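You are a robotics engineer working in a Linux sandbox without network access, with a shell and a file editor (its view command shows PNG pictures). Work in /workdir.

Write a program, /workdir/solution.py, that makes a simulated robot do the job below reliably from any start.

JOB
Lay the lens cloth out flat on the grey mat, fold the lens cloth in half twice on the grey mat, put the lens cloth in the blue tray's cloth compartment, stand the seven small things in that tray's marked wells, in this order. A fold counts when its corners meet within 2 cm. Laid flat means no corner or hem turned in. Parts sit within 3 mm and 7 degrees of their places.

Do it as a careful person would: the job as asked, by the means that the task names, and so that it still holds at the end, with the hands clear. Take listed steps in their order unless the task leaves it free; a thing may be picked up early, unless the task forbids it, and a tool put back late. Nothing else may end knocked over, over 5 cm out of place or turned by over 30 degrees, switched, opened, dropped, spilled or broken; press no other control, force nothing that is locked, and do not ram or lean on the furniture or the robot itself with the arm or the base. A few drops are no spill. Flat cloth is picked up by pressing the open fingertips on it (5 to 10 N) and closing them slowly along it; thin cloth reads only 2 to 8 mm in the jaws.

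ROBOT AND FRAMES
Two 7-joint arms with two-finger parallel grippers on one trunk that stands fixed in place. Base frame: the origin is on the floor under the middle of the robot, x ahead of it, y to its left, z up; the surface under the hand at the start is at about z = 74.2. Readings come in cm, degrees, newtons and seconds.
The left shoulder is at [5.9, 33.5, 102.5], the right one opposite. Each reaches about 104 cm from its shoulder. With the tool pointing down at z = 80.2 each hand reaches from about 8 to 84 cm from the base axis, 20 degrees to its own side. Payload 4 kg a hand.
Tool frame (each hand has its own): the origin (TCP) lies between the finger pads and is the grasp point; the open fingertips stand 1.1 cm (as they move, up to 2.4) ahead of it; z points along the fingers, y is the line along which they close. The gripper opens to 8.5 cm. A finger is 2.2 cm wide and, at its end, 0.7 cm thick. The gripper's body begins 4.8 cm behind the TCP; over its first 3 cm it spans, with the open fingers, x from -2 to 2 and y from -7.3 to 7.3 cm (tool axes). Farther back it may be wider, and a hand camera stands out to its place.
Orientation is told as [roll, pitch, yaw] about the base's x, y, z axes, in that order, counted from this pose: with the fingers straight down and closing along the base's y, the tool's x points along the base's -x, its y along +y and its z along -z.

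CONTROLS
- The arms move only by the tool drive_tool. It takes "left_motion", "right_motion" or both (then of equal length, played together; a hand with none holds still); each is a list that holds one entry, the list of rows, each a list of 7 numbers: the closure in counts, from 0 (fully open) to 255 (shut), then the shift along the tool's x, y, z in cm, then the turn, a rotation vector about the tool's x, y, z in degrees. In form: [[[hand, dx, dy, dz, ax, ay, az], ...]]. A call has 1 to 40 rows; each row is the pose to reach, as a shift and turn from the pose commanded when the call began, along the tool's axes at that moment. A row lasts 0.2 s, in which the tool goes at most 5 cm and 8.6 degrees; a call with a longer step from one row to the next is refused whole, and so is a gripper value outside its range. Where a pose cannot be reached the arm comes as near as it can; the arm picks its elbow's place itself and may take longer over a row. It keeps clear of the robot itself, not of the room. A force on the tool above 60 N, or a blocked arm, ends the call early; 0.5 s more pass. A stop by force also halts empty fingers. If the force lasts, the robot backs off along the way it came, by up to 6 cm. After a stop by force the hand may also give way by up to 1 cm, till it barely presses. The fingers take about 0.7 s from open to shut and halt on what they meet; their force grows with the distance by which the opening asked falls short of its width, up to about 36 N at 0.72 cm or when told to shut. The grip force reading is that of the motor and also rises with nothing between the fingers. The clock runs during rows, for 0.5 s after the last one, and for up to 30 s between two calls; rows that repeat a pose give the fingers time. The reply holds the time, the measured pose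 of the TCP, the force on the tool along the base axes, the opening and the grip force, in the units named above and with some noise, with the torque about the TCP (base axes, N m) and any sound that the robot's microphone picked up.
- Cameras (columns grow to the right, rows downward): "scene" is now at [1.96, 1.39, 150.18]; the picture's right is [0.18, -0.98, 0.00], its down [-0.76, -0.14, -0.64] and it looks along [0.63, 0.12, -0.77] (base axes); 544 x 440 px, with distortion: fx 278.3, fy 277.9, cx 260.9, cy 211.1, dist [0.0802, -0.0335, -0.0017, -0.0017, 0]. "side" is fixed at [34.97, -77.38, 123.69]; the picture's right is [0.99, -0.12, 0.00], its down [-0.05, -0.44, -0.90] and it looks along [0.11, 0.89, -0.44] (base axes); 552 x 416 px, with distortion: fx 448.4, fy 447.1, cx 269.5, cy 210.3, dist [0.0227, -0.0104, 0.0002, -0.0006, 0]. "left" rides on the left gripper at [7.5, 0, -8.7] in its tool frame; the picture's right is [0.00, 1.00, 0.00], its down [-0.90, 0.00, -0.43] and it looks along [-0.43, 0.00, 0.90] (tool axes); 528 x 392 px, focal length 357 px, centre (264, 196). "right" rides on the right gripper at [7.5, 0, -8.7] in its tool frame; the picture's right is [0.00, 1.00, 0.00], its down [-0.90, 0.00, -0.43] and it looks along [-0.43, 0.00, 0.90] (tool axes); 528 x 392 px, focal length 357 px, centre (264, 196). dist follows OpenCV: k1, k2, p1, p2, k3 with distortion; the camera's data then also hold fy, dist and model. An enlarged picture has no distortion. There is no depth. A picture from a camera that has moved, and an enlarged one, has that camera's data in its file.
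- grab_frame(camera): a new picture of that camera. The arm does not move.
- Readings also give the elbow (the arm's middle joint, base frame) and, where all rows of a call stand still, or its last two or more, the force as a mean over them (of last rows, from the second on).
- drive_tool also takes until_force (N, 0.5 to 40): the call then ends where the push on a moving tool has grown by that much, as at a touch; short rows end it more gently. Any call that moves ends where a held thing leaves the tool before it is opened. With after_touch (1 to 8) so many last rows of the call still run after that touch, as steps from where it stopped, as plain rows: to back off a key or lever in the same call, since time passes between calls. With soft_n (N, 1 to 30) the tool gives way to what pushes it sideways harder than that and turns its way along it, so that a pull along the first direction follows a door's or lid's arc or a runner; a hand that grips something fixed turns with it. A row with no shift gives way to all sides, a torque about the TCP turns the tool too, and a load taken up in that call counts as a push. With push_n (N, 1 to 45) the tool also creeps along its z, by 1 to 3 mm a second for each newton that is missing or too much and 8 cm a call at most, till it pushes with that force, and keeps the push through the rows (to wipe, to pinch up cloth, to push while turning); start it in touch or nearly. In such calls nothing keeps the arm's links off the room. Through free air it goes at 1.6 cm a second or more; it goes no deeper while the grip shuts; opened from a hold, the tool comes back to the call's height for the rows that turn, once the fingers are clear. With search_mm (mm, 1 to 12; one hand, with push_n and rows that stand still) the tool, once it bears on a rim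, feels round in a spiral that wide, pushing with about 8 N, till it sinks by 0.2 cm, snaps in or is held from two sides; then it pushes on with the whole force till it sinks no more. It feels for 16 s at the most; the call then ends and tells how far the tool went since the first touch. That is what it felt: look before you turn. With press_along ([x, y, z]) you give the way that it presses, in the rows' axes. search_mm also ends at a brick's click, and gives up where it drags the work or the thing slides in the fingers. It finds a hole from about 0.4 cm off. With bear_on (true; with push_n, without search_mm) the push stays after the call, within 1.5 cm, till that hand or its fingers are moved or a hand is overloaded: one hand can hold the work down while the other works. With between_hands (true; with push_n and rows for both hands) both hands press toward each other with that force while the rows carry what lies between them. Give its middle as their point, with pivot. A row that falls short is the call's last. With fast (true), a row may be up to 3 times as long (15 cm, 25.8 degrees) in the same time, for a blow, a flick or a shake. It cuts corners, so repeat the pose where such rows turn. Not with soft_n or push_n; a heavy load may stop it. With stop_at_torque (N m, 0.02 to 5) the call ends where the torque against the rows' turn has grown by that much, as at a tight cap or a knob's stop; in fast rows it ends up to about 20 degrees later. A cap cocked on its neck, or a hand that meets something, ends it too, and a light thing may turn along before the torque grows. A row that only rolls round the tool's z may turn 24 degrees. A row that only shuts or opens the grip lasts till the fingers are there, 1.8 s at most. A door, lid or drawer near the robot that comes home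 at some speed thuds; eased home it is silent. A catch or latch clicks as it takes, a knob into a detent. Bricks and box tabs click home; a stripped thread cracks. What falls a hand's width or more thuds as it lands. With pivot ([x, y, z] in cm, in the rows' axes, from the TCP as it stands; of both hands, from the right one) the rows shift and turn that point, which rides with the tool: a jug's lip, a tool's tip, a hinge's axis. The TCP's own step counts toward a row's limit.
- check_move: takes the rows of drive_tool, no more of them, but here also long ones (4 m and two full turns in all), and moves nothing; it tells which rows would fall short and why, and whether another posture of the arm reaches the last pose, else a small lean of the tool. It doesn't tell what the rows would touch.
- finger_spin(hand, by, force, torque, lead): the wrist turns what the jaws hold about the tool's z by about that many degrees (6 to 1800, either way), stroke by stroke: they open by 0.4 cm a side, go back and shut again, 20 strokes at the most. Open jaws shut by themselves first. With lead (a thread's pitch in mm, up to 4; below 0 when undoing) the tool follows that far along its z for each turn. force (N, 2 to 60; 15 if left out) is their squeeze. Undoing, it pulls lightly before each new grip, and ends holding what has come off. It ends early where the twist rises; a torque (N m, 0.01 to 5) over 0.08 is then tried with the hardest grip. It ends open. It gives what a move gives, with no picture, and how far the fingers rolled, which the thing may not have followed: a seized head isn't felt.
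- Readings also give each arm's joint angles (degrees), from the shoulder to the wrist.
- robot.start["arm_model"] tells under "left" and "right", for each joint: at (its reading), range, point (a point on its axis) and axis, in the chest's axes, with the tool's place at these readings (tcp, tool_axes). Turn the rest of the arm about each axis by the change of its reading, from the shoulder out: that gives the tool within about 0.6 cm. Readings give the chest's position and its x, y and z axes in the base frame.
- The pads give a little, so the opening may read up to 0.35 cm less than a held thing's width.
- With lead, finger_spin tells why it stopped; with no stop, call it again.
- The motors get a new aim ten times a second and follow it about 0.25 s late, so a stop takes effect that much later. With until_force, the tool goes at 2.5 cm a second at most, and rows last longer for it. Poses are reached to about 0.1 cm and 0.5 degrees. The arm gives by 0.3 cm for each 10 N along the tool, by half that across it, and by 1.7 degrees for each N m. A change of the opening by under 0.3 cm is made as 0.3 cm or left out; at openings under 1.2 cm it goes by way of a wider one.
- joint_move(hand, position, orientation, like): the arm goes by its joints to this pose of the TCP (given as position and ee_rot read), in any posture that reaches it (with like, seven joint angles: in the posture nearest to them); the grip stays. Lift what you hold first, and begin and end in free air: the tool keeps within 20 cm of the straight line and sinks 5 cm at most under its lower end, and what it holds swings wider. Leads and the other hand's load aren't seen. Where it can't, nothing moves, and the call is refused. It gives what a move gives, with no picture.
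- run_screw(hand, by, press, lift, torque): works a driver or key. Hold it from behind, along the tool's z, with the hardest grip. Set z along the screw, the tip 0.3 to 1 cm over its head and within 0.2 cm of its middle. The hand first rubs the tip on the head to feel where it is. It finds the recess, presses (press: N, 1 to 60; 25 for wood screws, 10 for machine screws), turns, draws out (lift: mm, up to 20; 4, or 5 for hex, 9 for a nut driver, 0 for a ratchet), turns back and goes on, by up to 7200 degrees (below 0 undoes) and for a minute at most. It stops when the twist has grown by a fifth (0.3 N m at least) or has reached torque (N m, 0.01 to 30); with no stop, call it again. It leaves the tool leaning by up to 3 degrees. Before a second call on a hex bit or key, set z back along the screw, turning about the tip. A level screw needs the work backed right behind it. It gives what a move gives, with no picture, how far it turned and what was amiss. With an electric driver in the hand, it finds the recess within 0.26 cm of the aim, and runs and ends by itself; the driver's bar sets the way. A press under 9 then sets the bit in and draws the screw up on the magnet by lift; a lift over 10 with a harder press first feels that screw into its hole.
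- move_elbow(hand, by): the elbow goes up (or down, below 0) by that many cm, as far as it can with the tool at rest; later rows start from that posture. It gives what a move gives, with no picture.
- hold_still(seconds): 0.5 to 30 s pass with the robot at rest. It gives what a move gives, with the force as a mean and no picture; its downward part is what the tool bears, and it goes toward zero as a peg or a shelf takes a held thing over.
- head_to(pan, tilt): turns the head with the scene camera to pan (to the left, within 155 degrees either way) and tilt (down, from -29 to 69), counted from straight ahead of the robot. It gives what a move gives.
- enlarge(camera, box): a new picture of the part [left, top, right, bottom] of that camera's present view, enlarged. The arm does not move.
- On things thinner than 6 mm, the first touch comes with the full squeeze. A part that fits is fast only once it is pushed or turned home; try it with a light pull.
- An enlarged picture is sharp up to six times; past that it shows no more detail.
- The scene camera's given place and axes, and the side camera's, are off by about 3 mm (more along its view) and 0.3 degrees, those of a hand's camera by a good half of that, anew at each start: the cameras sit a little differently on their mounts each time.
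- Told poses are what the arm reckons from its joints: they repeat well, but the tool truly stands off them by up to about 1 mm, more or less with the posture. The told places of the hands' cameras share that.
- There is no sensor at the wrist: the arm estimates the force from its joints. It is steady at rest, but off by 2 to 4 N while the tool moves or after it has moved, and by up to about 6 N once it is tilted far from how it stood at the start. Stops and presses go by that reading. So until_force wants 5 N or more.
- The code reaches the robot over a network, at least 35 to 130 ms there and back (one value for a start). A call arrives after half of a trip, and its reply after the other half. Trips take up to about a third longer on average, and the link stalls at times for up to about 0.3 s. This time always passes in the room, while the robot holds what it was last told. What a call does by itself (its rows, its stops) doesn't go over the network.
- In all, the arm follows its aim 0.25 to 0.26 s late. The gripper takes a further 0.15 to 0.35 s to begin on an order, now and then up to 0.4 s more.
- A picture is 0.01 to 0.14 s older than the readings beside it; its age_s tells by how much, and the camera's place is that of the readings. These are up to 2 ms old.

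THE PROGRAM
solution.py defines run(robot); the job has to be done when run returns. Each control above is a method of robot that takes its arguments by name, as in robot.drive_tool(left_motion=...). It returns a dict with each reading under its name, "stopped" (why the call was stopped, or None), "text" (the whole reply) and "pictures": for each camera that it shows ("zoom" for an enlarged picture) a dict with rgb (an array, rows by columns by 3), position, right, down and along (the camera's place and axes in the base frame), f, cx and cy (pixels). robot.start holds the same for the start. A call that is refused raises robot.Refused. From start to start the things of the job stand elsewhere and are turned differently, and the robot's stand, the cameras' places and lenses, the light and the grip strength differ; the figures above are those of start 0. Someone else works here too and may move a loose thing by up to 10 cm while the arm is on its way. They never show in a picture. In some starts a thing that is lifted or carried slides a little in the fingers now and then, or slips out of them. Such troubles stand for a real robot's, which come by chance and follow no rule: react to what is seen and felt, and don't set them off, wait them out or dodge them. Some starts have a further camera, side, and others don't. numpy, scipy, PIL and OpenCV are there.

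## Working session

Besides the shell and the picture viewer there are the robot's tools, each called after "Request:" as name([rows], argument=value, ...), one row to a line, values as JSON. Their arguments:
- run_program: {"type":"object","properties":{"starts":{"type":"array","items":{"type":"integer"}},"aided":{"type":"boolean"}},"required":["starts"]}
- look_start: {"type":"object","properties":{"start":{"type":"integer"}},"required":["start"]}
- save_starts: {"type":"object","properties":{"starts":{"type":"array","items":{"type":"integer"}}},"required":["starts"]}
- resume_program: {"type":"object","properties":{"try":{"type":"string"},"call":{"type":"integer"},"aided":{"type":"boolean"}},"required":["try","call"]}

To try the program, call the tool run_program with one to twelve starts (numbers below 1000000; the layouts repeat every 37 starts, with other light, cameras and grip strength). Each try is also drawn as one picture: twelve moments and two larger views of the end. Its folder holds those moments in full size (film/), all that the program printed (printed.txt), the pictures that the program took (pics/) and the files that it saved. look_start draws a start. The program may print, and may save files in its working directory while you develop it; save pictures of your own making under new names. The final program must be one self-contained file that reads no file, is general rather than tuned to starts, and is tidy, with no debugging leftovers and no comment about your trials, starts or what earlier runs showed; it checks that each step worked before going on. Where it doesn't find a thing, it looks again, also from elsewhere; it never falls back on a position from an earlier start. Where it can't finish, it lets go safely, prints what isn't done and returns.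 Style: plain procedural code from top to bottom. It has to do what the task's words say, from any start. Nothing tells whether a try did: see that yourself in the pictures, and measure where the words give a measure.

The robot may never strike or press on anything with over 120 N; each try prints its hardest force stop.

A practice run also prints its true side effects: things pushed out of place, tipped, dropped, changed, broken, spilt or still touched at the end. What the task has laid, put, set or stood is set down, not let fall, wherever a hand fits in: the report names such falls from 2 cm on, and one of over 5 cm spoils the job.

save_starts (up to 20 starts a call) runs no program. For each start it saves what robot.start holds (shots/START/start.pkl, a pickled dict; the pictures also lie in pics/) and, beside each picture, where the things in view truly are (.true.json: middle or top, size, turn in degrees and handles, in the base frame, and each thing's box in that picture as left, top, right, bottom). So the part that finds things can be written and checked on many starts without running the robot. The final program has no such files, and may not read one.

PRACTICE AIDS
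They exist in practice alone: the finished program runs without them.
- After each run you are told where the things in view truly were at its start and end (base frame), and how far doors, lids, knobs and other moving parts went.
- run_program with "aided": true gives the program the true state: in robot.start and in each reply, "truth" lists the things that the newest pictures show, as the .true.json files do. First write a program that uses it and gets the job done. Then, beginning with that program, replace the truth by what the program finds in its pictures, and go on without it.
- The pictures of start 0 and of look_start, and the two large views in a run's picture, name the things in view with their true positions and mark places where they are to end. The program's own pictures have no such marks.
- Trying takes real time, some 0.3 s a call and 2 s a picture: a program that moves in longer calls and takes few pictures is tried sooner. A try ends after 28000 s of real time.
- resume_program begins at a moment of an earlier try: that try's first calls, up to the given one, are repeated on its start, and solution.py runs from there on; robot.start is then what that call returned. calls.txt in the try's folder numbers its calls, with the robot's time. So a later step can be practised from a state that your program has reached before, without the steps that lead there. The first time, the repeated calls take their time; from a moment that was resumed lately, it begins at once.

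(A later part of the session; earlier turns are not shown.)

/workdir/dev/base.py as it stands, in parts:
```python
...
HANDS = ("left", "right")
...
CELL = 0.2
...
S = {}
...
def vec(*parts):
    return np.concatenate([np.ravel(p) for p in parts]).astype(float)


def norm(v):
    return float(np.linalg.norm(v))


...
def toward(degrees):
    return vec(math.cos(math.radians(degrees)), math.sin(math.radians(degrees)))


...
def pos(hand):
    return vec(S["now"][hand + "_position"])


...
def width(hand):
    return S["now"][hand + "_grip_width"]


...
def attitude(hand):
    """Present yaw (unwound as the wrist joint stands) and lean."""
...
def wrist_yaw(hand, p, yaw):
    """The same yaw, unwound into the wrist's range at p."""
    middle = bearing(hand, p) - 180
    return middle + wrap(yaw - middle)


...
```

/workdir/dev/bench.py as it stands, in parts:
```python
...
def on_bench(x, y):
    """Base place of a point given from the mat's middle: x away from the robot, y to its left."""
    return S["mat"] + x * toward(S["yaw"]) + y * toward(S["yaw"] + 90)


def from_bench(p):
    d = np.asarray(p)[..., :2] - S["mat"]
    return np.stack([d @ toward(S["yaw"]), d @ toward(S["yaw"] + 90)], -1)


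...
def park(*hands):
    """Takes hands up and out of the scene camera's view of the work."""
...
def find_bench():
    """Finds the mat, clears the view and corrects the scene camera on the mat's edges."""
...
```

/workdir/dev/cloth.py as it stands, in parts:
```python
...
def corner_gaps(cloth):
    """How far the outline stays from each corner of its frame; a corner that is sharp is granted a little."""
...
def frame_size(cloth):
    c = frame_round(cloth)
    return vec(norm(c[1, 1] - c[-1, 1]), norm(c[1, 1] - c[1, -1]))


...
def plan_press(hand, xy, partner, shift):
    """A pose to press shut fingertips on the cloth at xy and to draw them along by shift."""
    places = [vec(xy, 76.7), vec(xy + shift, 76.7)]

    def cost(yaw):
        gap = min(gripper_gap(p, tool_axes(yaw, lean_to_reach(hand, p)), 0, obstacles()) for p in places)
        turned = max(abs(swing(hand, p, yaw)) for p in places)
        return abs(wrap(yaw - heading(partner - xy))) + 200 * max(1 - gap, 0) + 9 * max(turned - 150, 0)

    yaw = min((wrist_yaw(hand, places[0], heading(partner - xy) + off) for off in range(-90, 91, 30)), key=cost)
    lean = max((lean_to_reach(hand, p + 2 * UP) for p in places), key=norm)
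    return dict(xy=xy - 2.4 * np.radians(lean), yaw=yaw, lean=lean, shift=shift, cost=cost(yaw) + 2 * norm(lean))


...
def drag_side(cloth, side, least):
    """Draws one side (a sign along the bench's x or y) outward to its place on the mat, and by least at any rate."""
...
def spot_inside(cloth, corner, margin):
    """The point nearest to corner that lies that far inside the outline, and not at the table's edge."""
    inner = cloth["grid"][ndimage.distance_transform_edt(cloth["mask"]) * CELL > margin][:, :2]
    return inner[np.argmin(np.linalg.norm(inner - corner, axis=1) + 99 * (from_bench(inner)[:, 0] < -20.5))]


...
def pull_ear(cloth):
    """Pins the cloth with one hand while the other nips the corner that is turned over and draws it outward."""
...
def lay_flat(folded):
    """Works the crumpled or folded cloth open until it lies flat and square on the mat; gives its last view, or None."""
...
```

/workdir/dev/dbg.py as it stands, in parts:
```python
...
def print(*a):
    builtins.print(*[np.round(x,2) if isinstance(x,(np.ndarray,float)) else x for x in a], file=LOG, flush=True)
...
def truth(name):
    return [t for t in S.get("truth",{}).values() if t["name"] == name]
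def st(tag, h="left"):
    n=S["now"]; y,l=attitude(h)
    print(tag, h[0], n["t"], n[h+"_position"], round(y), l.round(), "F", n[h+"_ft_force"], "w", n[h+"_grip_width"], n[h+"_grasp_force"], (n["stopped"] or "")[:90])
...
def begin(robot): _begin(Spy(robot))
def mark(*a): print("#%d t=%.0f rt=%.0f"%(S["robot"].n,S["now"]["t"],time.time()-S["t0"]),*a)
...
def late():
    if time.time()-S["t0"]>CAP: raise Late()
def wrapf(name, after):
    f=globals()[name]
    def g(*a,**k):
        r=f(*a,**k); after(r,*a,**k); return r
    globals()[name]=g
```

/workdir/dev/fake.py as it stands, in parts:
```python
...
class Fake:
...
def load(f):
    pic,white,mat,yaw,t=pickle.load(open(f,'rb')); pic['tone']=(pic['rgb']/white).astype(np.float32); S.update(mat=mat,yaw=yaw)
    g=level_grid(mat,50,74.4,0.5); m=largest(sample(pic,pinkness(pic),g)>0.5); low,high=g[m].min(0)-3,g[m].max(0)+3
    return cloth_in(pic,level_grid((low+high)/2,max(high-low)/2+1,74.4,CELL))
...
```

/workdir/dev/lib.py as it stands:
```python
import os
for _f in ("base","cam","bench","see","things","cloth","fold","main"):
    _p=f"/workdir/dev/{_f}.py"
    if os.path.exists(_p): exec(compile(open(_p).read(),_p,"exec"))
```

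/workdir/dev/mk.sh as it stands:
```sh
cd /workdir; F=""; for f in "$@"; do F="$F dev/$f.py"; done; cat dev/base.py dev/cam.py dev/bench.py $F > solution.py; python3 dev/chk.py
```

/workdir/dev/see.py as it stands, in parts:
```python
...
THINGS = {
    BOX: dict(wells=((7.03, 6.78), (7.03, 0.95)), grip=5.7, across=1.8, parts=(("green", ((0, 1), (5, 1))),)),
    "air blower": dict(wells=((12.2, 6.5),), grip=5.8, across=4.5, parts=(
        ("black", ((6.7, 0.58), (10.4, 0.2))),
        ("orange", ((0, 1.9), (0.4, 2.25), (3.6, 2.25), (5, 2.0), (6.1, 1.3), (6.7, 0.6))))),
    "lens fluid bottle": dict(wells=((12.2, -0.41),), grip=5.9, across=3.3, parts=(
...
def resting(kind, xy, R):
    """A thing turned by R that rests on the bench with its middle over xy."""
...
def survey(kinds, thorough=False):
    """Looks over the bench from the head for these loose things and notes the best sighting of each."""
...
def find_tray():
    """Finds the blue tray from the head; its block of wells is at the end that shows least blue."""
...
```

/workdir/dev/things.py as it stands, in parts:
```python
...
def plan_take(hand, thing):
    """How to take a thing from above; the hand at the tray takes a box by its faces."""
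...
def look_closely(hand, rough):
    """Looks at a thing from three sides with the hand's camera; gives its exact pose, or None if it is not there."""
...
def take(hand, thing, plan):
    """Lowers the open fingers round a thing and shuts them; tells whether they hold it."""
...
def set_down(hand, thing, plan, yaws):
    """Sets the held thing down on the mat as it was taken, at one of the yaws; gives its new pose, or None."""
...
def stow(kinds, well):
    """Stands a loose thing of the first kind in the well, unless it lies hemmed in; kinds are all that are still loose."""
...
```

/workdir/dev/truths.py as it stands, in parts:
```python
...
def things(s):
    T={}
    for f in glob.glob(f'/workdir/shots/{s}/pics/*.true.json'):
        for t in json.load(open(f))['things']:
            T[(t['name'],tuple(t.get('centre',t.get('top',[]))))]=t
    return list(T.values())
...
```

View /tmp/a.png

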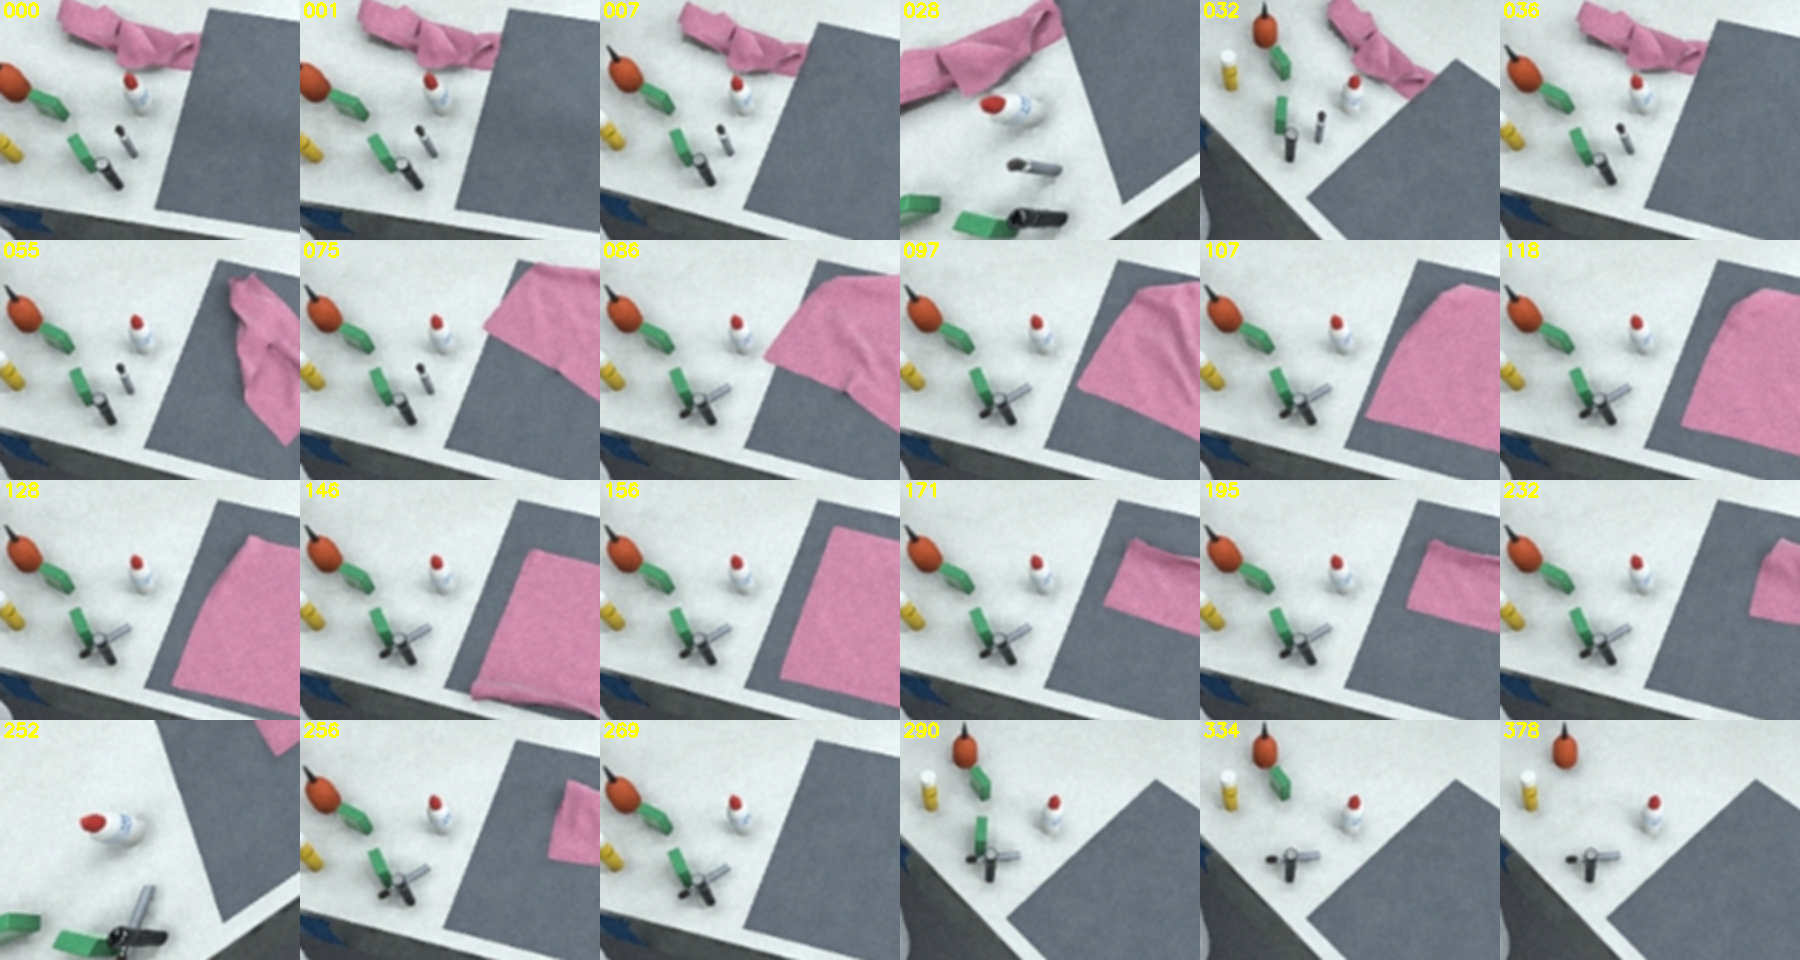

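```bash
cd /workdir/dev; python3 - <<'EOF'
def ed(f,*pairs):
    s=open(f).read()
    for a,b in pairs:
        assert s.count(a)==1,(f,a,s.count(a)); s=s.replace(a,b)
    open(f,'w').write(s)
ed('cloth.py',('''    """The point nearest to corner that lies that far inside the outline, and not at the table's edge."""
    inner = cloth["grid"][ndimage.distance_transform_edt(cloth["mask"]) * CELL > margin][:, :2]
    return inner[np.argmin(np.linalg.norm(inner - corner, axis=1) + 99 * (from_bench(inner)[:, 0] < -20.5))]''',
'''    """The point nearest to corner that lies that far inside the outline, clear of the table's edge and of the things."""
    inner = cloth["grid"][ndimage.distance_transform_edt(cloth["mask"]) * CELL > margin][:, :2]
    crowding = sum(3 * np.maximum(8.5 - np.linalg.norm(inner - thing["xy"], axis=1), 0) for thing in S["loose"])
    return inner[np.argmin(np.linalg.norm(inner - corner, axis=1) + crowding + 99 * (from_bench(inner)[:, 0] < -20.5))]'''),
('''    places = [vec(xy, 76.7), vec(xy + shift, 76.7)]''','''    places = [vec(xy + share * shift, 76.5) for share in (0, 0.5, 1)]'''),
('''200 * max(1 - gap, 0) + 9 * max(turned - 150, 0)''','''200 * max(1 - gap, 0) + 30 * max(2 - gap, 0) + 9 * max(turned - 150, 0)'''))
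EOF
cat > e60.py <<'EOF'


class Stop(Exception): pass
def ear_test():
    see=globals()["see_cloth"]; n=[0]
    def hook():
        c=see()
        if time.time()-S["t0"]>1000: raise Stop()
        while c and c["share"]>0.80 and max(frame_size(c))<33:
            mark("EAR before",c["share"],{k:round(g,1) for k,g in corner_gaps(c).items()}); cv2.imwrite("e%da.png"%n[0],c["pic"]["rgb"][...,::-1])
            S["pull"]=True; pull_ear(c); S["pull"]=False; c=see()
            mark("EAR after",c["share"],{k:round(g,1) for k,g in corner_gaps(c).items()}); cv2.imwrite("e%db.png"%n[0],c["pic"]["rgb"][...,::-1]); n[0]+=1
            if n[0]>=3 or time.time()-S["t0"]>1000: raise Stop()
        return c
    globals()["see_cloth"]=hook
    g=globals()["go"]
    def spy(h,*a,**k):
        r=g(h,*a,**k)
        if S.get("pull"): st("   ear",h)
        return r
    globals()["go"]=spy
    lay_flat(False)
def tip_test(kind,turn):
    kinds=[k for k,t in THINGS.items() for _ in t["wells"]]
    def first(k): r=list(kinds); r.remove(k); return [k]+r
    for name in ("take","put_in_well","stand_up","set_down"): wrapf(name,lambda r,h,*a,name=name:(mark(name,h,bool(r),width(h)),late()))
    wrapf("look_closely",lambda r,h,t:mark("look",h,r and (r["xy"].round(1),r["stands"],r["score"]),[(u.get("middle"),u.get("turned")) for u in truth(t["kind"])]))
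    if kind=="lens brush" and turn>90:
        mark("torch",stow(first("pen torch"),THINGS["pen torch"]["wells"][0])); kinds.remove("pen torch")
    t=look_closely("left",survey(first(kind))[0]); plan=plan_take("left",t); take("left",t,plan); t=set_down("left",t,plan,range(0,360,30))
    way=toward(turn); p=t["xy"]-4*way
    go("left",dict(p=vec(p,89),opening=0,yaw=wrist_yaw("left",p,turn),lean=(0,0)),dict(p=vec(p,82.4),step=1),dict(p=vec(p+8*way,82.4),step=0.6),dict(p=vec(p+8*way,89)),rest=5)
    mark("TIPPED",kind); mark("STOWED",stow(first(kind),THINGS[kind]["wells"][0]))
def run(robot):
    begin(robot); find_bench(); find_tray(); survey([k for k,t in THINGS.items() for _ in t["wells"]])
    k=int(abs(S["loose"][0]["xy"][0])*1000)%12
    try:
        if k<6: mark("EARTEST"); ear_test()
        else: mark("TIPTEST"); tip_test(*(("lens brush",150),("lens brush",20),("pen torch",-160),("lens brush",170),("swab tube",120),("lens brush",-130))[k-6])
    except (Stop,Late): mark("stopped")
EOF
sed -n '/^def wrapf/,$p' dbg.py; sh mk.sh see things cloth fold main dbg e60; cat > /tmp/t.py <<'EOF'
exec(open('/workdir/dev/fake.py').read().split("if __name__")[0])
begin(Fake()); S['hands']=list(HANDS); g=go
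def go(h,*a,**k):
    r=g(h,*a,**k); print('   ',h,from_bench(pos(h)).round(1),pos(h)[2].round(2),np.round(attitude(h)[0]),S['opening'][h]); return r
for f in sorted(glob.glob('/workdir/runs/088_start4[4-7]*/c*.pkl'))[::7]:
    c=load(f); S['tray']=vec(on_bench(-1.5,-32),S['yaw'])
    if c['share']>0.9:
        S['loose']=[dict(resting('lens brush',on_bench(-12,23),np.eye(3)),score=1)]; park(); gs=corner_gaps(c); print(f[-20:],max(gs,key=gs.get)); pull_ear(c)
drag_side(c,vec(-1,0),3)
EOF
python3 /tmp/t.py | head -60
```

```text
def wrapf(name, after):
    f=globals()[name]
    def g(*a,**k):
        r=f(*a,**k); after(r,*a,**k); return r
    globals()[name]=g
lines 1873
088_start446/c07.pkl (-1, -1)
    left [5.6 5.1] 74.5 -137.0 0.0
    right [-13.9 -12.9] 76.93 -227.0 0.0
    right [-16.  -15.1] 77.23 -227.0 0.0
    right [-16.  -15.1] 77.23 -227.0 4.000000000000001
088_start446/c21.pkl (-1, 1)
    right [ 3.5 -6.9] 74.5 -226.0 0.0
    left [-14.9  12.2] 76.93 -316.0 0.0
    left [-17.1  14.6] 77.23 -316.0 0.0
    left [-17.1  14.6] 77.23 -316.0 4.000000000000001
088_start447/c09.pkl (1, 1)
    right [-4.2 -4.8] 74.5 -286.0 0.0
    left [14.8 13.9] 76.93 -225.0 0.0
    left [16.5 16.4] 77.23 -225.0 0.0
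    left [16.5 16.4] 77.23 -225.0 4.000000000000001
088_start447/c23.pkl (-1, -1)
    left [6. 5.] 74.5 -133.0 0.0
    right [-11.9 -14.2] 76.93 -240.0 0.0
    right [-14.8 -16. ] 77.23 -240.0 0.0
    right [-14.8 -16. ] 77.23 -240.0 4.000000000000001
088_start452/c06.pkl (1, -1)
    left [-4.1  2.2] 74.5 -72.0 0.0
    right [ 14.1 -14.1] 76.93 -132.0 0.0
    right [ 18.3 -18. ] 77.23 -132.0 0.0
    right [ 18.3 -18. ] 77.23 -132.0 4.000000000000001
088_start452/c13.pkl (1, -1)
    left [-4.2  3.7] 74.5 -75.0 0.0
    right [ 14.  -14.5] 76.93 -135.0 0.0
    right [ 16.8 -17.6] 77.23 -135.0 0.0
    right [ 16.8 -17.6] 77.23 -135.0 4.000000000000001
088_start452/c27.pkl (-1, -1)
    left [4.7 7. ] 74.5 -133.0 0.0
    right [-12.7 -11.6] 76.93 -225.0 0.0
    right [-16.8 -14. ] 77.23 -225.0 0.0
    right [-16.8 -14. ] 77.23 -225.0 4.000000000000001
088_start471/c15.pkl (1, 1)
    right [-8.  -9.7] 74.5 -286.0 0.0
    left [10.3  8. ] 76.93 -224.0 0.0
    left [12.9 12.2] 77.23 -224.0 0.0
    left [12.9 12.2] 77.23 -224.0 4.000000000000001
088_start471/c29.pkl (-1, 1)
    right [-0.4 -5. ] 74.5 -228.0 0.0
    left [-17.2  13.9] 76.93 -316.0 0.0
    left [-20.6  15.8] 77.23 -316.0 0.0
    left [-20.6  15.8] 77.23 -316.0 4.000000000000001
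    left [-3.5 16.1] 74.5 -101.0 0.0
    right [ -8.6 -10.3] 74.5 -281.0 0.0
```

Request:
run_program(starts=[1036,1038,1039,1040,1043,1044,1047,1050,1053,1056,1059,1062], aided=true)

```text
start 1036: the program ran to its end; ended at 401 s after 176 calls; force stops 0; side effects: none; picture: runs/091_start1036/film.png
truly, at the start (base frame, cm): lens cloth middle [63.8, 38.0, 76.0], its own corners [[57.3, 46.6, 74.1], [63.3, 41.2, 74.1], [70.9, 26.1, 74.2], [58.8, 32.6, 74.1]], 21% lying open; grey mat top [51.5, 9.5, 74.2], turned -90.0 degrees; blue tray's cloth compartment top [44.8, -22.5, 74.4], turned -90.0 degrees; air blower middle [45.8, 51.6, 79.2], turned 19.0 degrees; lens fluid bottle middle [48.0, 37.0, 78.6], turned 124.0 degrees; swab tube middle [37.9, 32.6, 78.5], turned -2.0 degrees; pen torch middle [35.8, 38.6, 78.1], turned -118.0 degrees; lens brush middle [45.4, 31.4, 78.4], turned -97.0 degrees; cover glass box middle [40.7, 44.9, 76.5], turned 140.0 degrees; cover glass box middle [37.7, 51.7, 76.5], turned 155.0 degrees; lens care tray middle [50.0, -22.5, 75.7], turned -90.0 degrees
truly, at the end (base frame, cm): lens cloth middle [63.8, 38.0, 76.0], its own corners [[57.3, 46.6, 74.1], [63.3, 41.2, 74.1], [70.9, 26.1, 74.2], [58.8, 32.6, 74.1]], 21% lying open; grey mat top [51.5, 9.5, 74.2], turned -90.0 degrees; blue tray's cloth compartment top [44.8, -22.5, 74.4], turned -90.0 degrees; air blower middle [45.8, 51.6, 79.2], turned 19.0 degrees; lens fluid bottle middle [48.0, 37.0, 78.6], turned 124.0 degrees; swab tube middle [37.9, 32.6, 78.5], turned -2.0 degrees; pen torch middle [56.9, -26.4, 78.9], turned 152.0 degrees; lens brush middle [57.1, -30.4, 79.2], turned -175.0 degrees; cover glass box middle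 [40.7, 44.9, 76.5], turned 140.0 degrees; cover glass box middle [37.7, 51.7, 76.5], turned 155.0 degrees; lens care tray middle [50.0, -22.5, 75.7], turned -90.0 degrees; bench bin middle [90.0, -46.0, 78.2], turned -90.0 degrees

start 1038: the program ran to its end; ended at 351 s after 146 calls; force stops 0; side effects: none; picture: runs/091_start1038/film.png
truly, at the start (base frame, cm): lens cloth middle [59.5, 36.3, 76.1], its own corners [[58.2, 44.9, 74.1], [62.6, 37.1, 74.1], [66.2, 25.4, 74.1], [58.7, 39.1, 79.3]], 20% lying open; grey mat top [51.5, 4.5, 74.2], turned -90.0 degrees; blue tray's cloth compartment top [44.8, -27.5, 74.4], turned -90.0 degrees; air blower middle [39.8, 57.4, 79.2], turned 147.0 degrees; lens fluid bottle middle [46.9, 29.8, 78.6], turned -62.0 degrees; swab tube middle [44.4, 39.3, 78.5], turned -86.0 degrees; pen torch middle [33.9, 31.7, 78.1], turned -85.0 degrees; lens brush middle [41.9, 32.4, 78.4], turned -48.0 degrees; cover glass box middle [48.7, 46.9, 76.5], turned -33.0 degrees; cover glass box middle [36.2, 27.2, 76.5], turned 161.0 degrees; lens care tray middle [50.0, -27.5, 75.7], turned -90.0 degrees
truly, at the end (base frame, cm): lens cloth middle [47.3, 4.0, 74.4], its own corners [[62.5, -10.5, 74.3], [60.6, 18.4, 75.0], [33.2, 18.4, 75.5], [34.1, -10.0, 75.2]], 93% lying open; grey mat top [51.5, 4.5, 74.2], turned -90.0 degrees; blue tray's cloth compartment top [44.8, -27.5, 74.4], turned -90.0 degrees; air blower middle [39.8, 57.4, 79.2], turned 147.0 degrees; lens fluid bottle middle [46.9, 29.8, 78.6], turned -62.0 degrees; swab tube middle [44.4, 39.3, 78.5], turned -86.0 degrees; pen torch middle [33.9, 31.7, 78.1], turned -85.0 degrees; lens brush middle [41.9, 32.4, 78.4], turned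 -48.0 degrees; cover glass box middle [48.7, 46.9, 76.5], turned -33.0 degrees; cover glass box middle [36.2, 27.2, 76.5], turned 161.0 degrees; lens care tray middle [50.0, -27.5, 75.7], turned -90.0 degrees

start 1039: the program ran to its end; ended at 325 s after 134 calls; force stops 0; side effects: none; picture: runs/091_start1039/film.png
truly, at the start (base frame, cm): lens cloth middle [67.0, 28.2, 75.9], its own corners [[61.4, 36.9, 74.1], [68.5, 30.5, 74.1], [72.9, 15.4, 74.1], [63.7, 25.0, 76.2]], 20% lying open; grey mat top [51.5, -5.5, 74.2], turned -90.0 degrees; blue tray's cloth compartment top [44.8, -37.5, 74.4], turned -90.0 degrees; air blower middle [49.9, 32.1, 79.2], turned -85.0 degrees; lens fluid bottle middle [42.6, 27.9, 78.6], turned -23.0 degrees; swab tube middle [37.2, 18.6, 78.5], turned -102.0 degrees; pen torch middle [35.2, 23.0, 78.1], turned -118.0 degrees; lens brush middle [44.2, 23.0, 78.4], turned -74.0 degrees; cover glass box middle [48.1, 17.1, 76.5], turned -14.0 degrees; cover glass box middle [37.0, 38.6, 76.5], turned 97.0 degrees; lens care tray middle [50.0, -37.5, 75.7], turned -90.0 degrees
truly, at the end (base frame, cm): lens cloth middle [55.4, -1.9, 74.5], its own corners [[41.3, -17.6, 74.3], [41.2, 10.9, 74.3], [67.7, 9.2, 74.5], [68.9, -14.4, 74.4]], 86% lying open; grey mat top [51.5, -5.5, 74.2], turned -90.0 degrees; blue tray's cloth compartment top [44.8, -37.5, 74.4], turned -90.0 degrees; air blower middle [49.9, 32.1, 79.2], turned -85.0 degrees; lens fluid bottle middle [42.6, 27.9, 78.6], turned -23.0 degrees; swab tube middle [37.2, 18.6, 78.5], turned -102.0 degrees; pen torch middle [35.2, 23.0, 78.1], turned -118.0 degrees; lens brush middle [44.2, 23.0, 78.4], turned -74.0 degrees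; cover glass box middle [48.1, 17.1, 76.5], turned -14.0 degrees; cover glass box middle [37.0, 38.6, 76.5], turned 97.0 degrees; lens care tray middle [50.0, -37.5, 75.7], turned -90.0 degrees

start 1040: the program ran to its end; ended at 582 s after 252 calls; force stops 0; side effects: none; picture: runs/091_start1040/film.png
truly, at the start (base frame, cm): lens cloth middle [58.7, 30.2, 76.1], its own corners [[59.6, 39.4, 74.1], [61.4, 31.6, 74.4], [57.6, 16.1, 74.1], [54.1, 29.5, 74.1]], 19% lying open; grey mat top [46.5, -5.5, 74.2], turned -90.0 degrees; blue tray's cloth compartment top [39.8, -37.5, 74.4], turned -90.0 degrees; air blower middle [42.2, 33.8, 79.2], turned -4.0 degrees; lens fluid bottle middle [33.9, 42.0, 78.6], turned -33.0 degrees; swab tube middle [44.9, 18.6, 78.5], turned -117.0 degrees; pen torch middle [28.0, 18.2, 78.1], turned -78.0 degrees; lens brush middle [32.3, 17.8, 78.4], turned -106.0 degrees; cover glass box middle [33.9, 35.5, 76.5], turned -69.0 degrees; cover glass box middle [34.9, 25.2, 76.5], turned 63.0 degrees; lens care tray middle [45.0, -37.5, 75.7], turned -90.0 degrees
truly, at the end (base frame, cm): lens cloth middle [58.7, 30.2, 76.1], its own corners [[59.6, 39.4, 74.1], [61.4, 31.6, 74.4], [57.6, 16.1, 74.1], [54.1, 29.5, 74.1]], 19% lying open; grey mat top [46.5, -5.5, 74.2], turned -90.0 degrees; blue tray's cloth compartment top [39.8, -37.5, 74.4], turned -90.0 degrees; air blower middle [42.2, 33.8, 79.2], turned -4.0 degrees; lens fluid bottle middle [33.9, 42.0, 78.6], turned -33.0 degrees; swab tube middle [44.9, 18.6, 78.5], turned -117.0 degrees; pen torch middle [28.0, 18.2, 78.1], turned -78.0 degrees; lens brush middle [52.1, -45.4, 79.2], turned 24.0 degrees; cover glass box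 middle [33.9, 35.5, 76.5], turned -69.0 degrees; cover glass box middle [34.9, 25.2, 76.5], turned 63.0 degrees; lens care tray middle [45.0, -37.5, 75.7], turned -90.0 degrees; bench bin middle [85.0, -61.0, 78.2], turned -90.0 degrees

start 1043: the program ran to its end; ended at 273 s after 119 calls; force stops 0; side effects: none; picture: runs/091_start1043/film.png
truly, at the start (base frame, cm): lens cloth middle [65.7, 24.0, 76.2], its own corners [[64.5, 32.8, 74.1], [69.0, 26.8, 74.1], [72.4, 12.1, 74.1], [63.7, 27.8, 78.8]], 21% lying open; grey mat top [56.5, -10.5, 74.2], turned -90.0 degrees; blue tray's cloth compartment top [49.8, -42.5, 74.4], turned -90.0 degrees; air blower middle [53.8, 32.8, 79.2], turned -156.0 degrees; lens fluid bottle middle [54.1, 41.6, 78.6], turned -14.0 degrees; swab tube middle [48.7, 17.9, 78.5], turned 109.0 degrees; pen torch middle [40.8, 12.5, 78.1], turned -115.0 degrees; lens brush middle [45.1, 11.8, 78.4], turned -71.0 degrees; cover glass box middle [54.5, 18.3, 76.5], turned 27.0 degrees; cover glass box middle [40.6, 21.4, 76.5], turned 101.0 degrees
truly, at the end (base frame, cm): lens cloth middle [61.6, -7.8, 74.6], its own corners [[75.9, -20.8, 74.3], [71.3, 3.3, 74.3], [46.7, 7.2, 74.5], [50.6, -21.9, 74.3]], 83% lying open; grey mat top [56.5, -10.5, 74.2], turned -90.0 degrees; blue tray's cloth compartment top [49.8, -42.5, 74.4], turned -90.0 degrees; air blower middle [53.8, 32.8, 79.2], turned -156.0 degrees; lens fluid bottle middle [54.1, 41.6, 78.6], turned -14.0 degrees; swab tube middle [48.7, 17.9, 78.5], turned 109.0 degrees; pen torch middle [40.8, 12.5, 78.1], turned -115.0 degrees; lens brush middle [45.1, 11.8, 78.4], turned -71.0 degrees; cover glass box middle [54.5, 18.3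, 76.5], turned 27.0 degrees; cover glass box middle [40.6, 21.4, 76.5], turned 101.0 degrees; lens care tray middle [55.0, -42.5, 75.7], turned -90.0 degrees

start 1044: the program ran to its end; ended at 607 s after 298 calls; force stops 0; side effects: none; picture: runs/091_start1044/film.png
truly, at the start (base frame, cm): lens cloth middle [63.8, 38.0, 75.7], its own corners [[58.8, 47.6, 74.1], [65.6, 41.7, 74.1], [70.0, 25.2, 74.4], [72.3, 36.7, 74.1]], 23% lying open; grey mat top [51.5, 9.5, 74.2], turned -90.0 degrees; blue tray's cloth compartment top [44.8, -22.5, 74.4], turned -90.0 degrees; air blower middle [45.0, 41.5, 79.2], turned -116.0 degrees; lens fluid bottle middle [37.7, 50.3, 78.6], turned 168.0 degrees; swab tube middle [37.3, 64.9, 78.5], turned -61.0 degrees; pen torch middle [38.1, 39.6, 78.1], turned -69.0 degrees; lens brush middle [40.0, 31.8, 78.4], turned -74.0 degrees; cover glass box middle [46.3, 33.5, 76.5], turned 26.0 degrees; cover glass box middle [32.2, 45.1, 76.5], turned 56.0 degrees; lens care tray middle [50.0, -22.5, 75.7], turned -90.0 degrees
truly, at the end (base frame, cm): lens cloth middle [63.8, 38.0, 75.7], its own corners [[58.8, 47.6, 74.1], [65.6, 41.7, 74.1], [70.0, 25.2, 74.4], [72.3, 36.7, 74.1]], 23% lying open; grey mat top [51.5, 9.5, 74.2], turned -90.0 degrees; blue tray's cloth compartment top [44.8, -22.5, 74.4], turned -90.0 degrees; air blower middle [45.0, 41.5, 79.2], turned -116.0 degrees; lens fluid bottle middle [37.7, 50.3, 78.6], turned 168.0 degrees; swab tube middle [37.3, 64.9, 78.5], turned -61.0 degrees; pen torch middle [57.0, -26.5, 78.9], turned 156.0 degrees; lens brush middle [40.6, 5.1, 74.9], turned -107.0 degrees; cover glass box middle [46.3, 33.5, 76.5], turned 26.0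 degrees; cover glass box middle [32.2, 45.1, 76.5], turned 56.0 degrees; lens care tray middle [50.0, -22.5, 75.7], turned -90.0 degrees; bench bin middle [90.0, -46.0, 78.2], turned -90.0 degrees

start 1047: the program ran to its end; ended at 250 s after 101 calls; force stops 0; side effects: none; picture: runs/091_start1047/film.png
truly, at the start (base frame, cm): lens cloth middle [58.2, 19.1, 75.7], its own corners [[53.8, 27.1, 74.1], [59.8, 20.8, 74.1], [65.2, 6.4, 74.3], [50.8, 14.9, 74.1]], 24% lying open; grey mat top [46.5, -10.5, 74.2], turned -90.0 degrees; blue tray's cloth compartment top [39.8, -42.5, 74.4], turned -90.0 degrees; air blower middle [43.4, 32.1, 79.2], turned 158.0 degrees; lens fluid bottle middle [39.7, 23.5, 78.6], turned 78.0 degrees; swab tube middle [44.9, 13.5, 78.5], turned 149.0 degrees; pen torch middle [30.6, 13.3, 78.1], turned -103.0 degrees; lens brush middle [39.8, 11.4, 78.4], turned -90.0 degrees; cover glass box middle [33.3, 32.0, 76.5], turned 109.0 degrees; cover glass box middle [33.5, 18.7, 76.5], turned -144.0 degrees; lens care tray middle [45.0, -42.5, 75.7], turned -90.0 degrees
truly, at the end (base frame, cm): lens cloth middle [58.2, 19.1, 75.7], its own corners [[53.8, 27.1, 74.1], [59.8, 20.8, 74.1], [65.2, 6.4, 74.3], [50.8, 14.9, 74.1]], 24% lying open; grey mat top [46.5, -10.5, 74.2], turned -90.0 degrees; blue tray's cloth compartment top [39.8, -42.5, 74.4], turned -90.0 degrees; air blower middle [43.4, 32.1, 79.2], turned 158.0 degrees; lens fluid bottle middle [39.7, 23.5, 78.6], turned 78.0 degrees; swab tube middle [44.9, 13.5, 78.5], turned 149.0 degrees; pen torch middle [30.6, 13.3, 78.1], turned -103.0 degrees; lens brush middle [52.0, -50.3, 79.2], turned -1.0 degrees; cover glass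 box middle [33.3, 32.0, 76.5], turned 109.0 degrees; cover glass box middle [33.5, 18.7, 76.5], turned -144.0 degrees; lens care tray middle [45.0, -42.5, 75.7], turned -90.0 degrees; bench bin middle [85.0, -66.0, 78.2], turned -90.0 degrees

start 1050: the program ran to its end; ended at 136 s after 58 calls; force stops 0; side effects: none; picture: runs/091_start1050/film.png
truly, at the start (base frame, cm): lens cloth middle [58.3, 24.3, 76.0], its own corners [[58.4, 31.6, 74.1], [59.7, 23.4, 74.2], [58.2, 11.1, 74.1], [53.9, 23.4, 75.5]], 19% lying open; grey mat top [46.5, -10.5, 74.2], turned -90.0 degrees; blue tray's cloth compartment top [39.8, -42.5, 74.4], turned -90.0 degrees; air blower middle [43.3, 22.5, 79.2], turned -104.0 degrees; lens fluid bottle middle [43.7, 13.1, 78.6], turned 36.0 degrees; swab tube middle [28.9, 25.9, 78.5], turned 34.0 degrees; pen torch middle [32.6, 13.2, 78.1], turned -50.0 degrees; lens brush middle [37.4, 14.8, 78.4], turned -92.0 degrees; cover glass box middle [31.4, 41.9, 76.5], turned -167.0 degrees; cover glass box middle [34.1, 30.5, 76.5], turned 76.0 degrees; lens care tray middle [45.0, -42.5, 75.7], turned -90.0 degrees
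truly, at the end (base frame, cm): lens cloth middle [58.3, 24.3, 76.0], its own corners [[58.4, 31.6, 74.1], [59.7, 23.4, 74.2], [58.2, 11.1, 74.1], [53.9, 23.4, 75.5]], 19% lying open; grey mat top [46.5, -10.5, 74.2], turned -90.0 degrees; blue tray's cloth compartment top [39.8, -42.5, 74.4], turned -90.0 degrees; air blower middle [43.3, 22.5, 79.2], turned -104.0 degrees; lens fluid bottle middle [43.7, 13.1, 78.6], turned 36.0 degrees; swab tube middle [28.9, 25.9, 78.5], turned 34.0 degrees; pen torch middle [32.6, 13.2, 78.1], turned -50.0 degrees; lens brush middle [40.7, -5.6, 74.9], turned 144.0 degrees; cover glass box middle [31.4, 41.9, 76.5], turned -167.0 degrees; cover glass box middle [34.1, 30.5, 76.5], turned 76.0 degrees; lens care tray middle [45.0, -42.5, 75.7], turned -90.0 degrees

start 1053: the program ran to its end; ended at 331 s after 134 calls; force stops 0; side effects: none; picture: runs/091_start1053/film.png
truly, at the start (base frame, cm): lens cloth middle [52.5, 32.0, 76.2], its own corners [[48.0, 39.3, 74.1], [52.5, 32.2, 74.1], [61.1, 21.1, 74.3], [47.6, 27.8, 74.1]], 21% lying open; grey mat top [41.5, 4.5, 74.2], turned -90.0 degrees; blue tray's cloth compartment top [34.8, -27.5, 74.4], turned -90.0 degrees; air blower middle [30.4, 43.9, 79.2], turned 24.0 degrees; lens fluid bottle middle [36.1, 31.9, 78.6], turned 145.0 degrees; swab tube middle [24.5, 24.7, 78.5], turned 94.0 degrees; pen torch middle [25.5, 29.1, 78.1], turned -85.0 degrees; lens brush middle [36.3, 26.7, 78.4], turned -115.0 degrees; cover glass box middle [24.9, 55.5, 76.5], turned -109.0 degrees; cover glass box middle [29.8, 36.8, 76.5], turned -20.0 degrees; lens care tray middle [40.0, -27.5, 75.7], turned -90.0 degrees; bench bin middle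 [80.0, 61.0, 78.2], turned -93.0 degrees
truly, at the end (base frame, cm): lens cloth middle [38.6, 3.2, 74.4], its own corners [[24.9, 17.4, 74.5], [23.5, -9.9, 75.7], [51.3, -11.4, 74.8], [53.9, 16.6, 74.3]], 90% lying open; grey mat top [41.5, 4.5, 74.2], turned -90.0 degrees; blue tray's cloth compartment top [34.8, -27.5, 74.4], turned -90.0 degrees; air blower middle [30.4, 43.9, 79.2], turned 24.0 degrees; lens fluid bottle middle [36.1, 31.9, 78.6], turned 145.0 degrees; swab tube middle [24.5, 24.7, 78.5], turned 94.0 degrees; pen torch middle [25.5, 29.1, 78.1], turned -85.0 degrees; lens brush middle [36.3, 26.7, 78.4], turned -115.0 degrees; cover glass box middle [24.9, 55.5, 76.5], turned -109.0 degrees; cover glass box middle [29.8, 36.8, 76.5], turned -20.0 degrees; lens care tray middle [40.0, -27.5, 75.7], turned -90.0 degrees

start 1056: the program ran to its end; ended at 422 s after 193 calls; force stops 0; side effects: none; picture: runs/091_start1056/film.png
truly, at the start (base frame, cm): lens cloth middle [68.3, 29.1, 75.4], its own corners [[69.2, 37.8, 74.1], [71.5, 31.1, 74.1], [73.3, 15.0, 74.1], [61.5, 28.8, 74.1]], 26% lying open; grey mat top [56.5, -5.5, 74.2], turned -90.0 degrees; blue tray's cloth compartment top [49.8, -37.5, 74.4], turned -90.0 degrees; air blower middle [55.3, 45.1, 79.2], turned 89.0 degrees; lens fluid bottle middle [50.8, 30.9, 78.6], turned 178.0 degrees; swab tube middle [50.7, 18.3, 78.5], turned -124.0 degrees; pen torch middle [46.5, 24.1, 78.1], turned -87.0 degrees; lens brush middle [37.6, 19.1, 78.4], turned -90.0 degrees; cover glass box middle [51.7, 25.6, 76.5], turned 21.0 degrees; cover glass box middle [43.1, 31.8, 76.5], turned 26.0 degrees; lens care tray middle [55.0, -37.5, 75.7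], turned -90.0 degrees
truly, at the end (base frame, cm): lens cloth middle [68.3, 29.1, 75.4], its own corners [[69.2, 37.8, 74.1], [71.5, 31.1, 74.1], [73.3, 15.0, 74.1], [61.5, 28.8, 74.1]], 26% lying open; grey mat top [56.5, -5.5, 74.2], turned -90.0 degrees; blue tray's cloth compartment top [49.8, -37.5, 74.4], turned -90.0 degrees; air blower middle [55.3, 45.1, 79.2], turned 89.0 degrees; lens fluid bottle middle [50.8, 30.9, 78.6], turned 178.0 degrees; swab tube middle [50.7, 18.3, 78.5], turned -124.0 degrees; pen torch middle [62.0, -41.5, 78.9], turned 125.0 degrees; lens brush middle [44.6, 0.7, 74.9], turned 87.0 degrees; cover glass box middle [51.7, 25.6, 76.5], turned 21.0 degrees; cover glass box middle [43.1, 31.8, 76.5], turned 26.0 degrees; lens care tray middle [55.0, -37.5, 75.7], turned -90.0 degrees

start 1059: the program crashed; ended at 352 s after 156 calls; force stops 0; side effects: none; picture: runs/091_start1059/film.png
truly, at the start (base frame, cm): lens cloth middle [59.7, 35.6, 76.4], its own corners [[53.7, 43.4, 74.1], [59.2, 36.0, 74.1], [67.1, 24.9, 74.1], [55.7, 33.8, 74.1]], 18% lying open; grey mat top [46.5, 4.5, 74.2], turned -90.0 degrees; blue tray's cloth compartment top [39.8, -27.5, 74.4], turned -90.0 degrees; air blower middle [43.5, 40.1, 79.2], turned -72.0 degrees; lens fluid bottle middle [41.7, 30.6, 78.6], turned -109.0 degrees; swab tube middle [36.0, 41.8, 78.5], turned 100.0 degrees; pen torch middle [28.2, 32.4, 78.1], turned -92.0 degrees; lens brush middle [30.2, 27.8, 78.4], turned -114.0 degrees; cover glass box middle [29.8, 47.8, 76.5], turned 65.0 degrees; cover glass box middle [33.6, 33.6, 76.5], turned -5.0 degrees
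truly, at the end (base frame, cm): lens cloth middle [59.7, 35.6, 76.4], its own corners [[53.7, 43.4, 74.1], [59.2, 36.0, 74.1], [67.1, 24.9, 74.1], [55.7, 33.8, 74.1]], 18% lying open; grey mat top [46.5, 4.5, 74.2], turned -90.0 degrees; blue tray's cloth compartment top [39.8, -27.5, 74.4], turned -90.0 degrees; air blower middle [43.5, 40.1, 79.2], turned -72.0 degrees; lens fluid bottle middle [41.7, 30.6, 78.6], turned -109.0 degrees; swab tube middle [36.0, 41.8, 78.5], turned 100.0 degrees; pen torch middle [28.2, 32.4, 78.1], turned -92.0 degrees; lens brush middle [40.0, -2.3, 74.9], turned 139.0 degrees; cover glass box middle [29.8, 47.8, 76.5], turned 65.0 degrees; cover glass box middle [33.6, 33.6, 76.5], turned -5.0 degrees; lens care tray middle [45.0, -27.5, 75.7], turned -90.0 degrees
Traceback (most recent call last):
  File "solution.py", line 1872, in run
    else: mark("TIPTEST"); tip_test(*(("lens brush",150),("lens brush",20),("pen torch",-160),("lens brush",170),("swab tube",120),("lens brush",-130))[k-6])
                           ~~~~~~~~^^^^^^^^^^^^^^^^^^^^^^^^^^^^^^^^^^^^^^^^^^^^^^^^^^^^^^^^^^^^^^^^^^^^^^^^^^^^^^^^^^^^^^^^^^^^^^^^^^^^^^^^^^^^^^^^^^^^^^^^^^
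  File "solution.py", line 1866, in tip_test
    mark("TIPPED",kind); mark("STOWED",stow(first(kind),THINGS[kind]["wells"][0]))
                                       ~~~~^^^^^^^^^^^^^^^^^^^^^^^^^^^^^^^^^^^^^^
  File "solution.py", line 959, in stow
    thing = look_closely(hand, thing)
  File "solution.py", line 1832, in g
    r=f(*a,**k); after(r,*a,**k); return r
  File "solution.py", line 829, in look_closely
    go(hand, dict(p=p, yaw=easy_yaw(hand, p, yaw), lean=(0, 0), opening=FULL_OPENING), rest=2)
    ~~^^^^^^^^^^^^^^^^^^^^^^^^^^^^^^^^^^^^^^^^^^^^^^^^^^^^^^^^^^^^^^^^^^^^^^^^^^^^^^^^^^^^^^^^
  File "solution.py", line 210, in go
    return move({hand: ways}, **options)
  File "solution.py", line 206, in move
    return play({h: path + [path[-1]] * rest for h, path in paths.items()}, **options)
  File "solution.py", line 174, in play
    stopped = note(S["robot"].drive_tool(**motions, **options))["stopped"] or ""
                   ~~~~~~~~~~~~~~~~~~~~~^^^^^^^^^^^^^^^^^^^^^^
  File "solution.py", line 1808, in call
    r=getattr(s.r,name)(**k)
Refused: row 25 steps farther than a row can; nothing moved

start 1062: the program ran to its end; ended at 196 s after 86 calls; force stops 0; side effects: none; picture: runs/091_start1062/film.png
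truly, at the start (base frame, cm): lens cloth middle [52.1, 20.8, 75.8], its own corners [[52.1, 29.0, 74.1], [54.5, 20.3, 74.3], [52.1, 7.1, 74.3], [57.5, 15.1, 75.1]], 21% lying open; grey mat top [41.5, -5.5, 74.2], turned -90.0 degrees; blue tray's cloth compartment top [34.8, -37.5, 74.4], turned -90.0 degrees; air blower middle [52.7, 44.5, 79.2], turned 11.0 degrees; lens fluid bottle middle [33.1, 45.2, 78.6], turned 137.0 degrees; swab tube middle [25.1, 20.4, 78.5], turned 178.0 degrees; pen torch middle [36.1, 19.9, 78.1], turned -79.0 degrees; lens brush middle [30.1, 16.7, 78.4], turned -70.0 degrees; cover glass box middle [31.1, 29.7, 76.5], turned -44.0 degrees; cover glass box middle [27.3, 45.0, 76.5], turned -110.0 degrees; lens care tray middle [40.0, -37.5, 75.7], turned -90.0 degrees; bench bin middle [80.0, 51.0, 78.2], turned -93.0 degrees
truly, at the end (base frame, cm): lens cloth middle [46.2, -10.6, 74.4], its own corners [[33.9, -26.6, 74.1], [62.1, -23.3, 74.1], [58.2, 4.7, 75.5], [29.9, 2.2, 74.3]], 93% lying open; grey mat top [41.5, -5.5, 74.2], turned -90.0 degrees; blue tray's cloth compartment top [34.8, -37.5, 74.4], turned -90.0 degrees; air blower middle [52.7, 44.5, 79.2], turned 11.0 degrees; lens fluid bottle middle [33.1, 45.2, 78.6], turned 137.0 degrees; swab tube middle [25.1, 20.4, 78.5], turned 178.0 degrees; pen torch middle [36.1, 19.9, 78.1], turned -79.0 degrees; lens brush middle [30.1, 16.7, 78.4], turned -70.0 degrees; cover glass box middle [31.1, 29.7, 76.5], turned -44.0 degrees; cover glass box middle [27.3, 45.0, 76.5], turned -110.0 degrees; lens care tray middle [40.0, -37.5, 75.7], turned -90.0 degrees
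```

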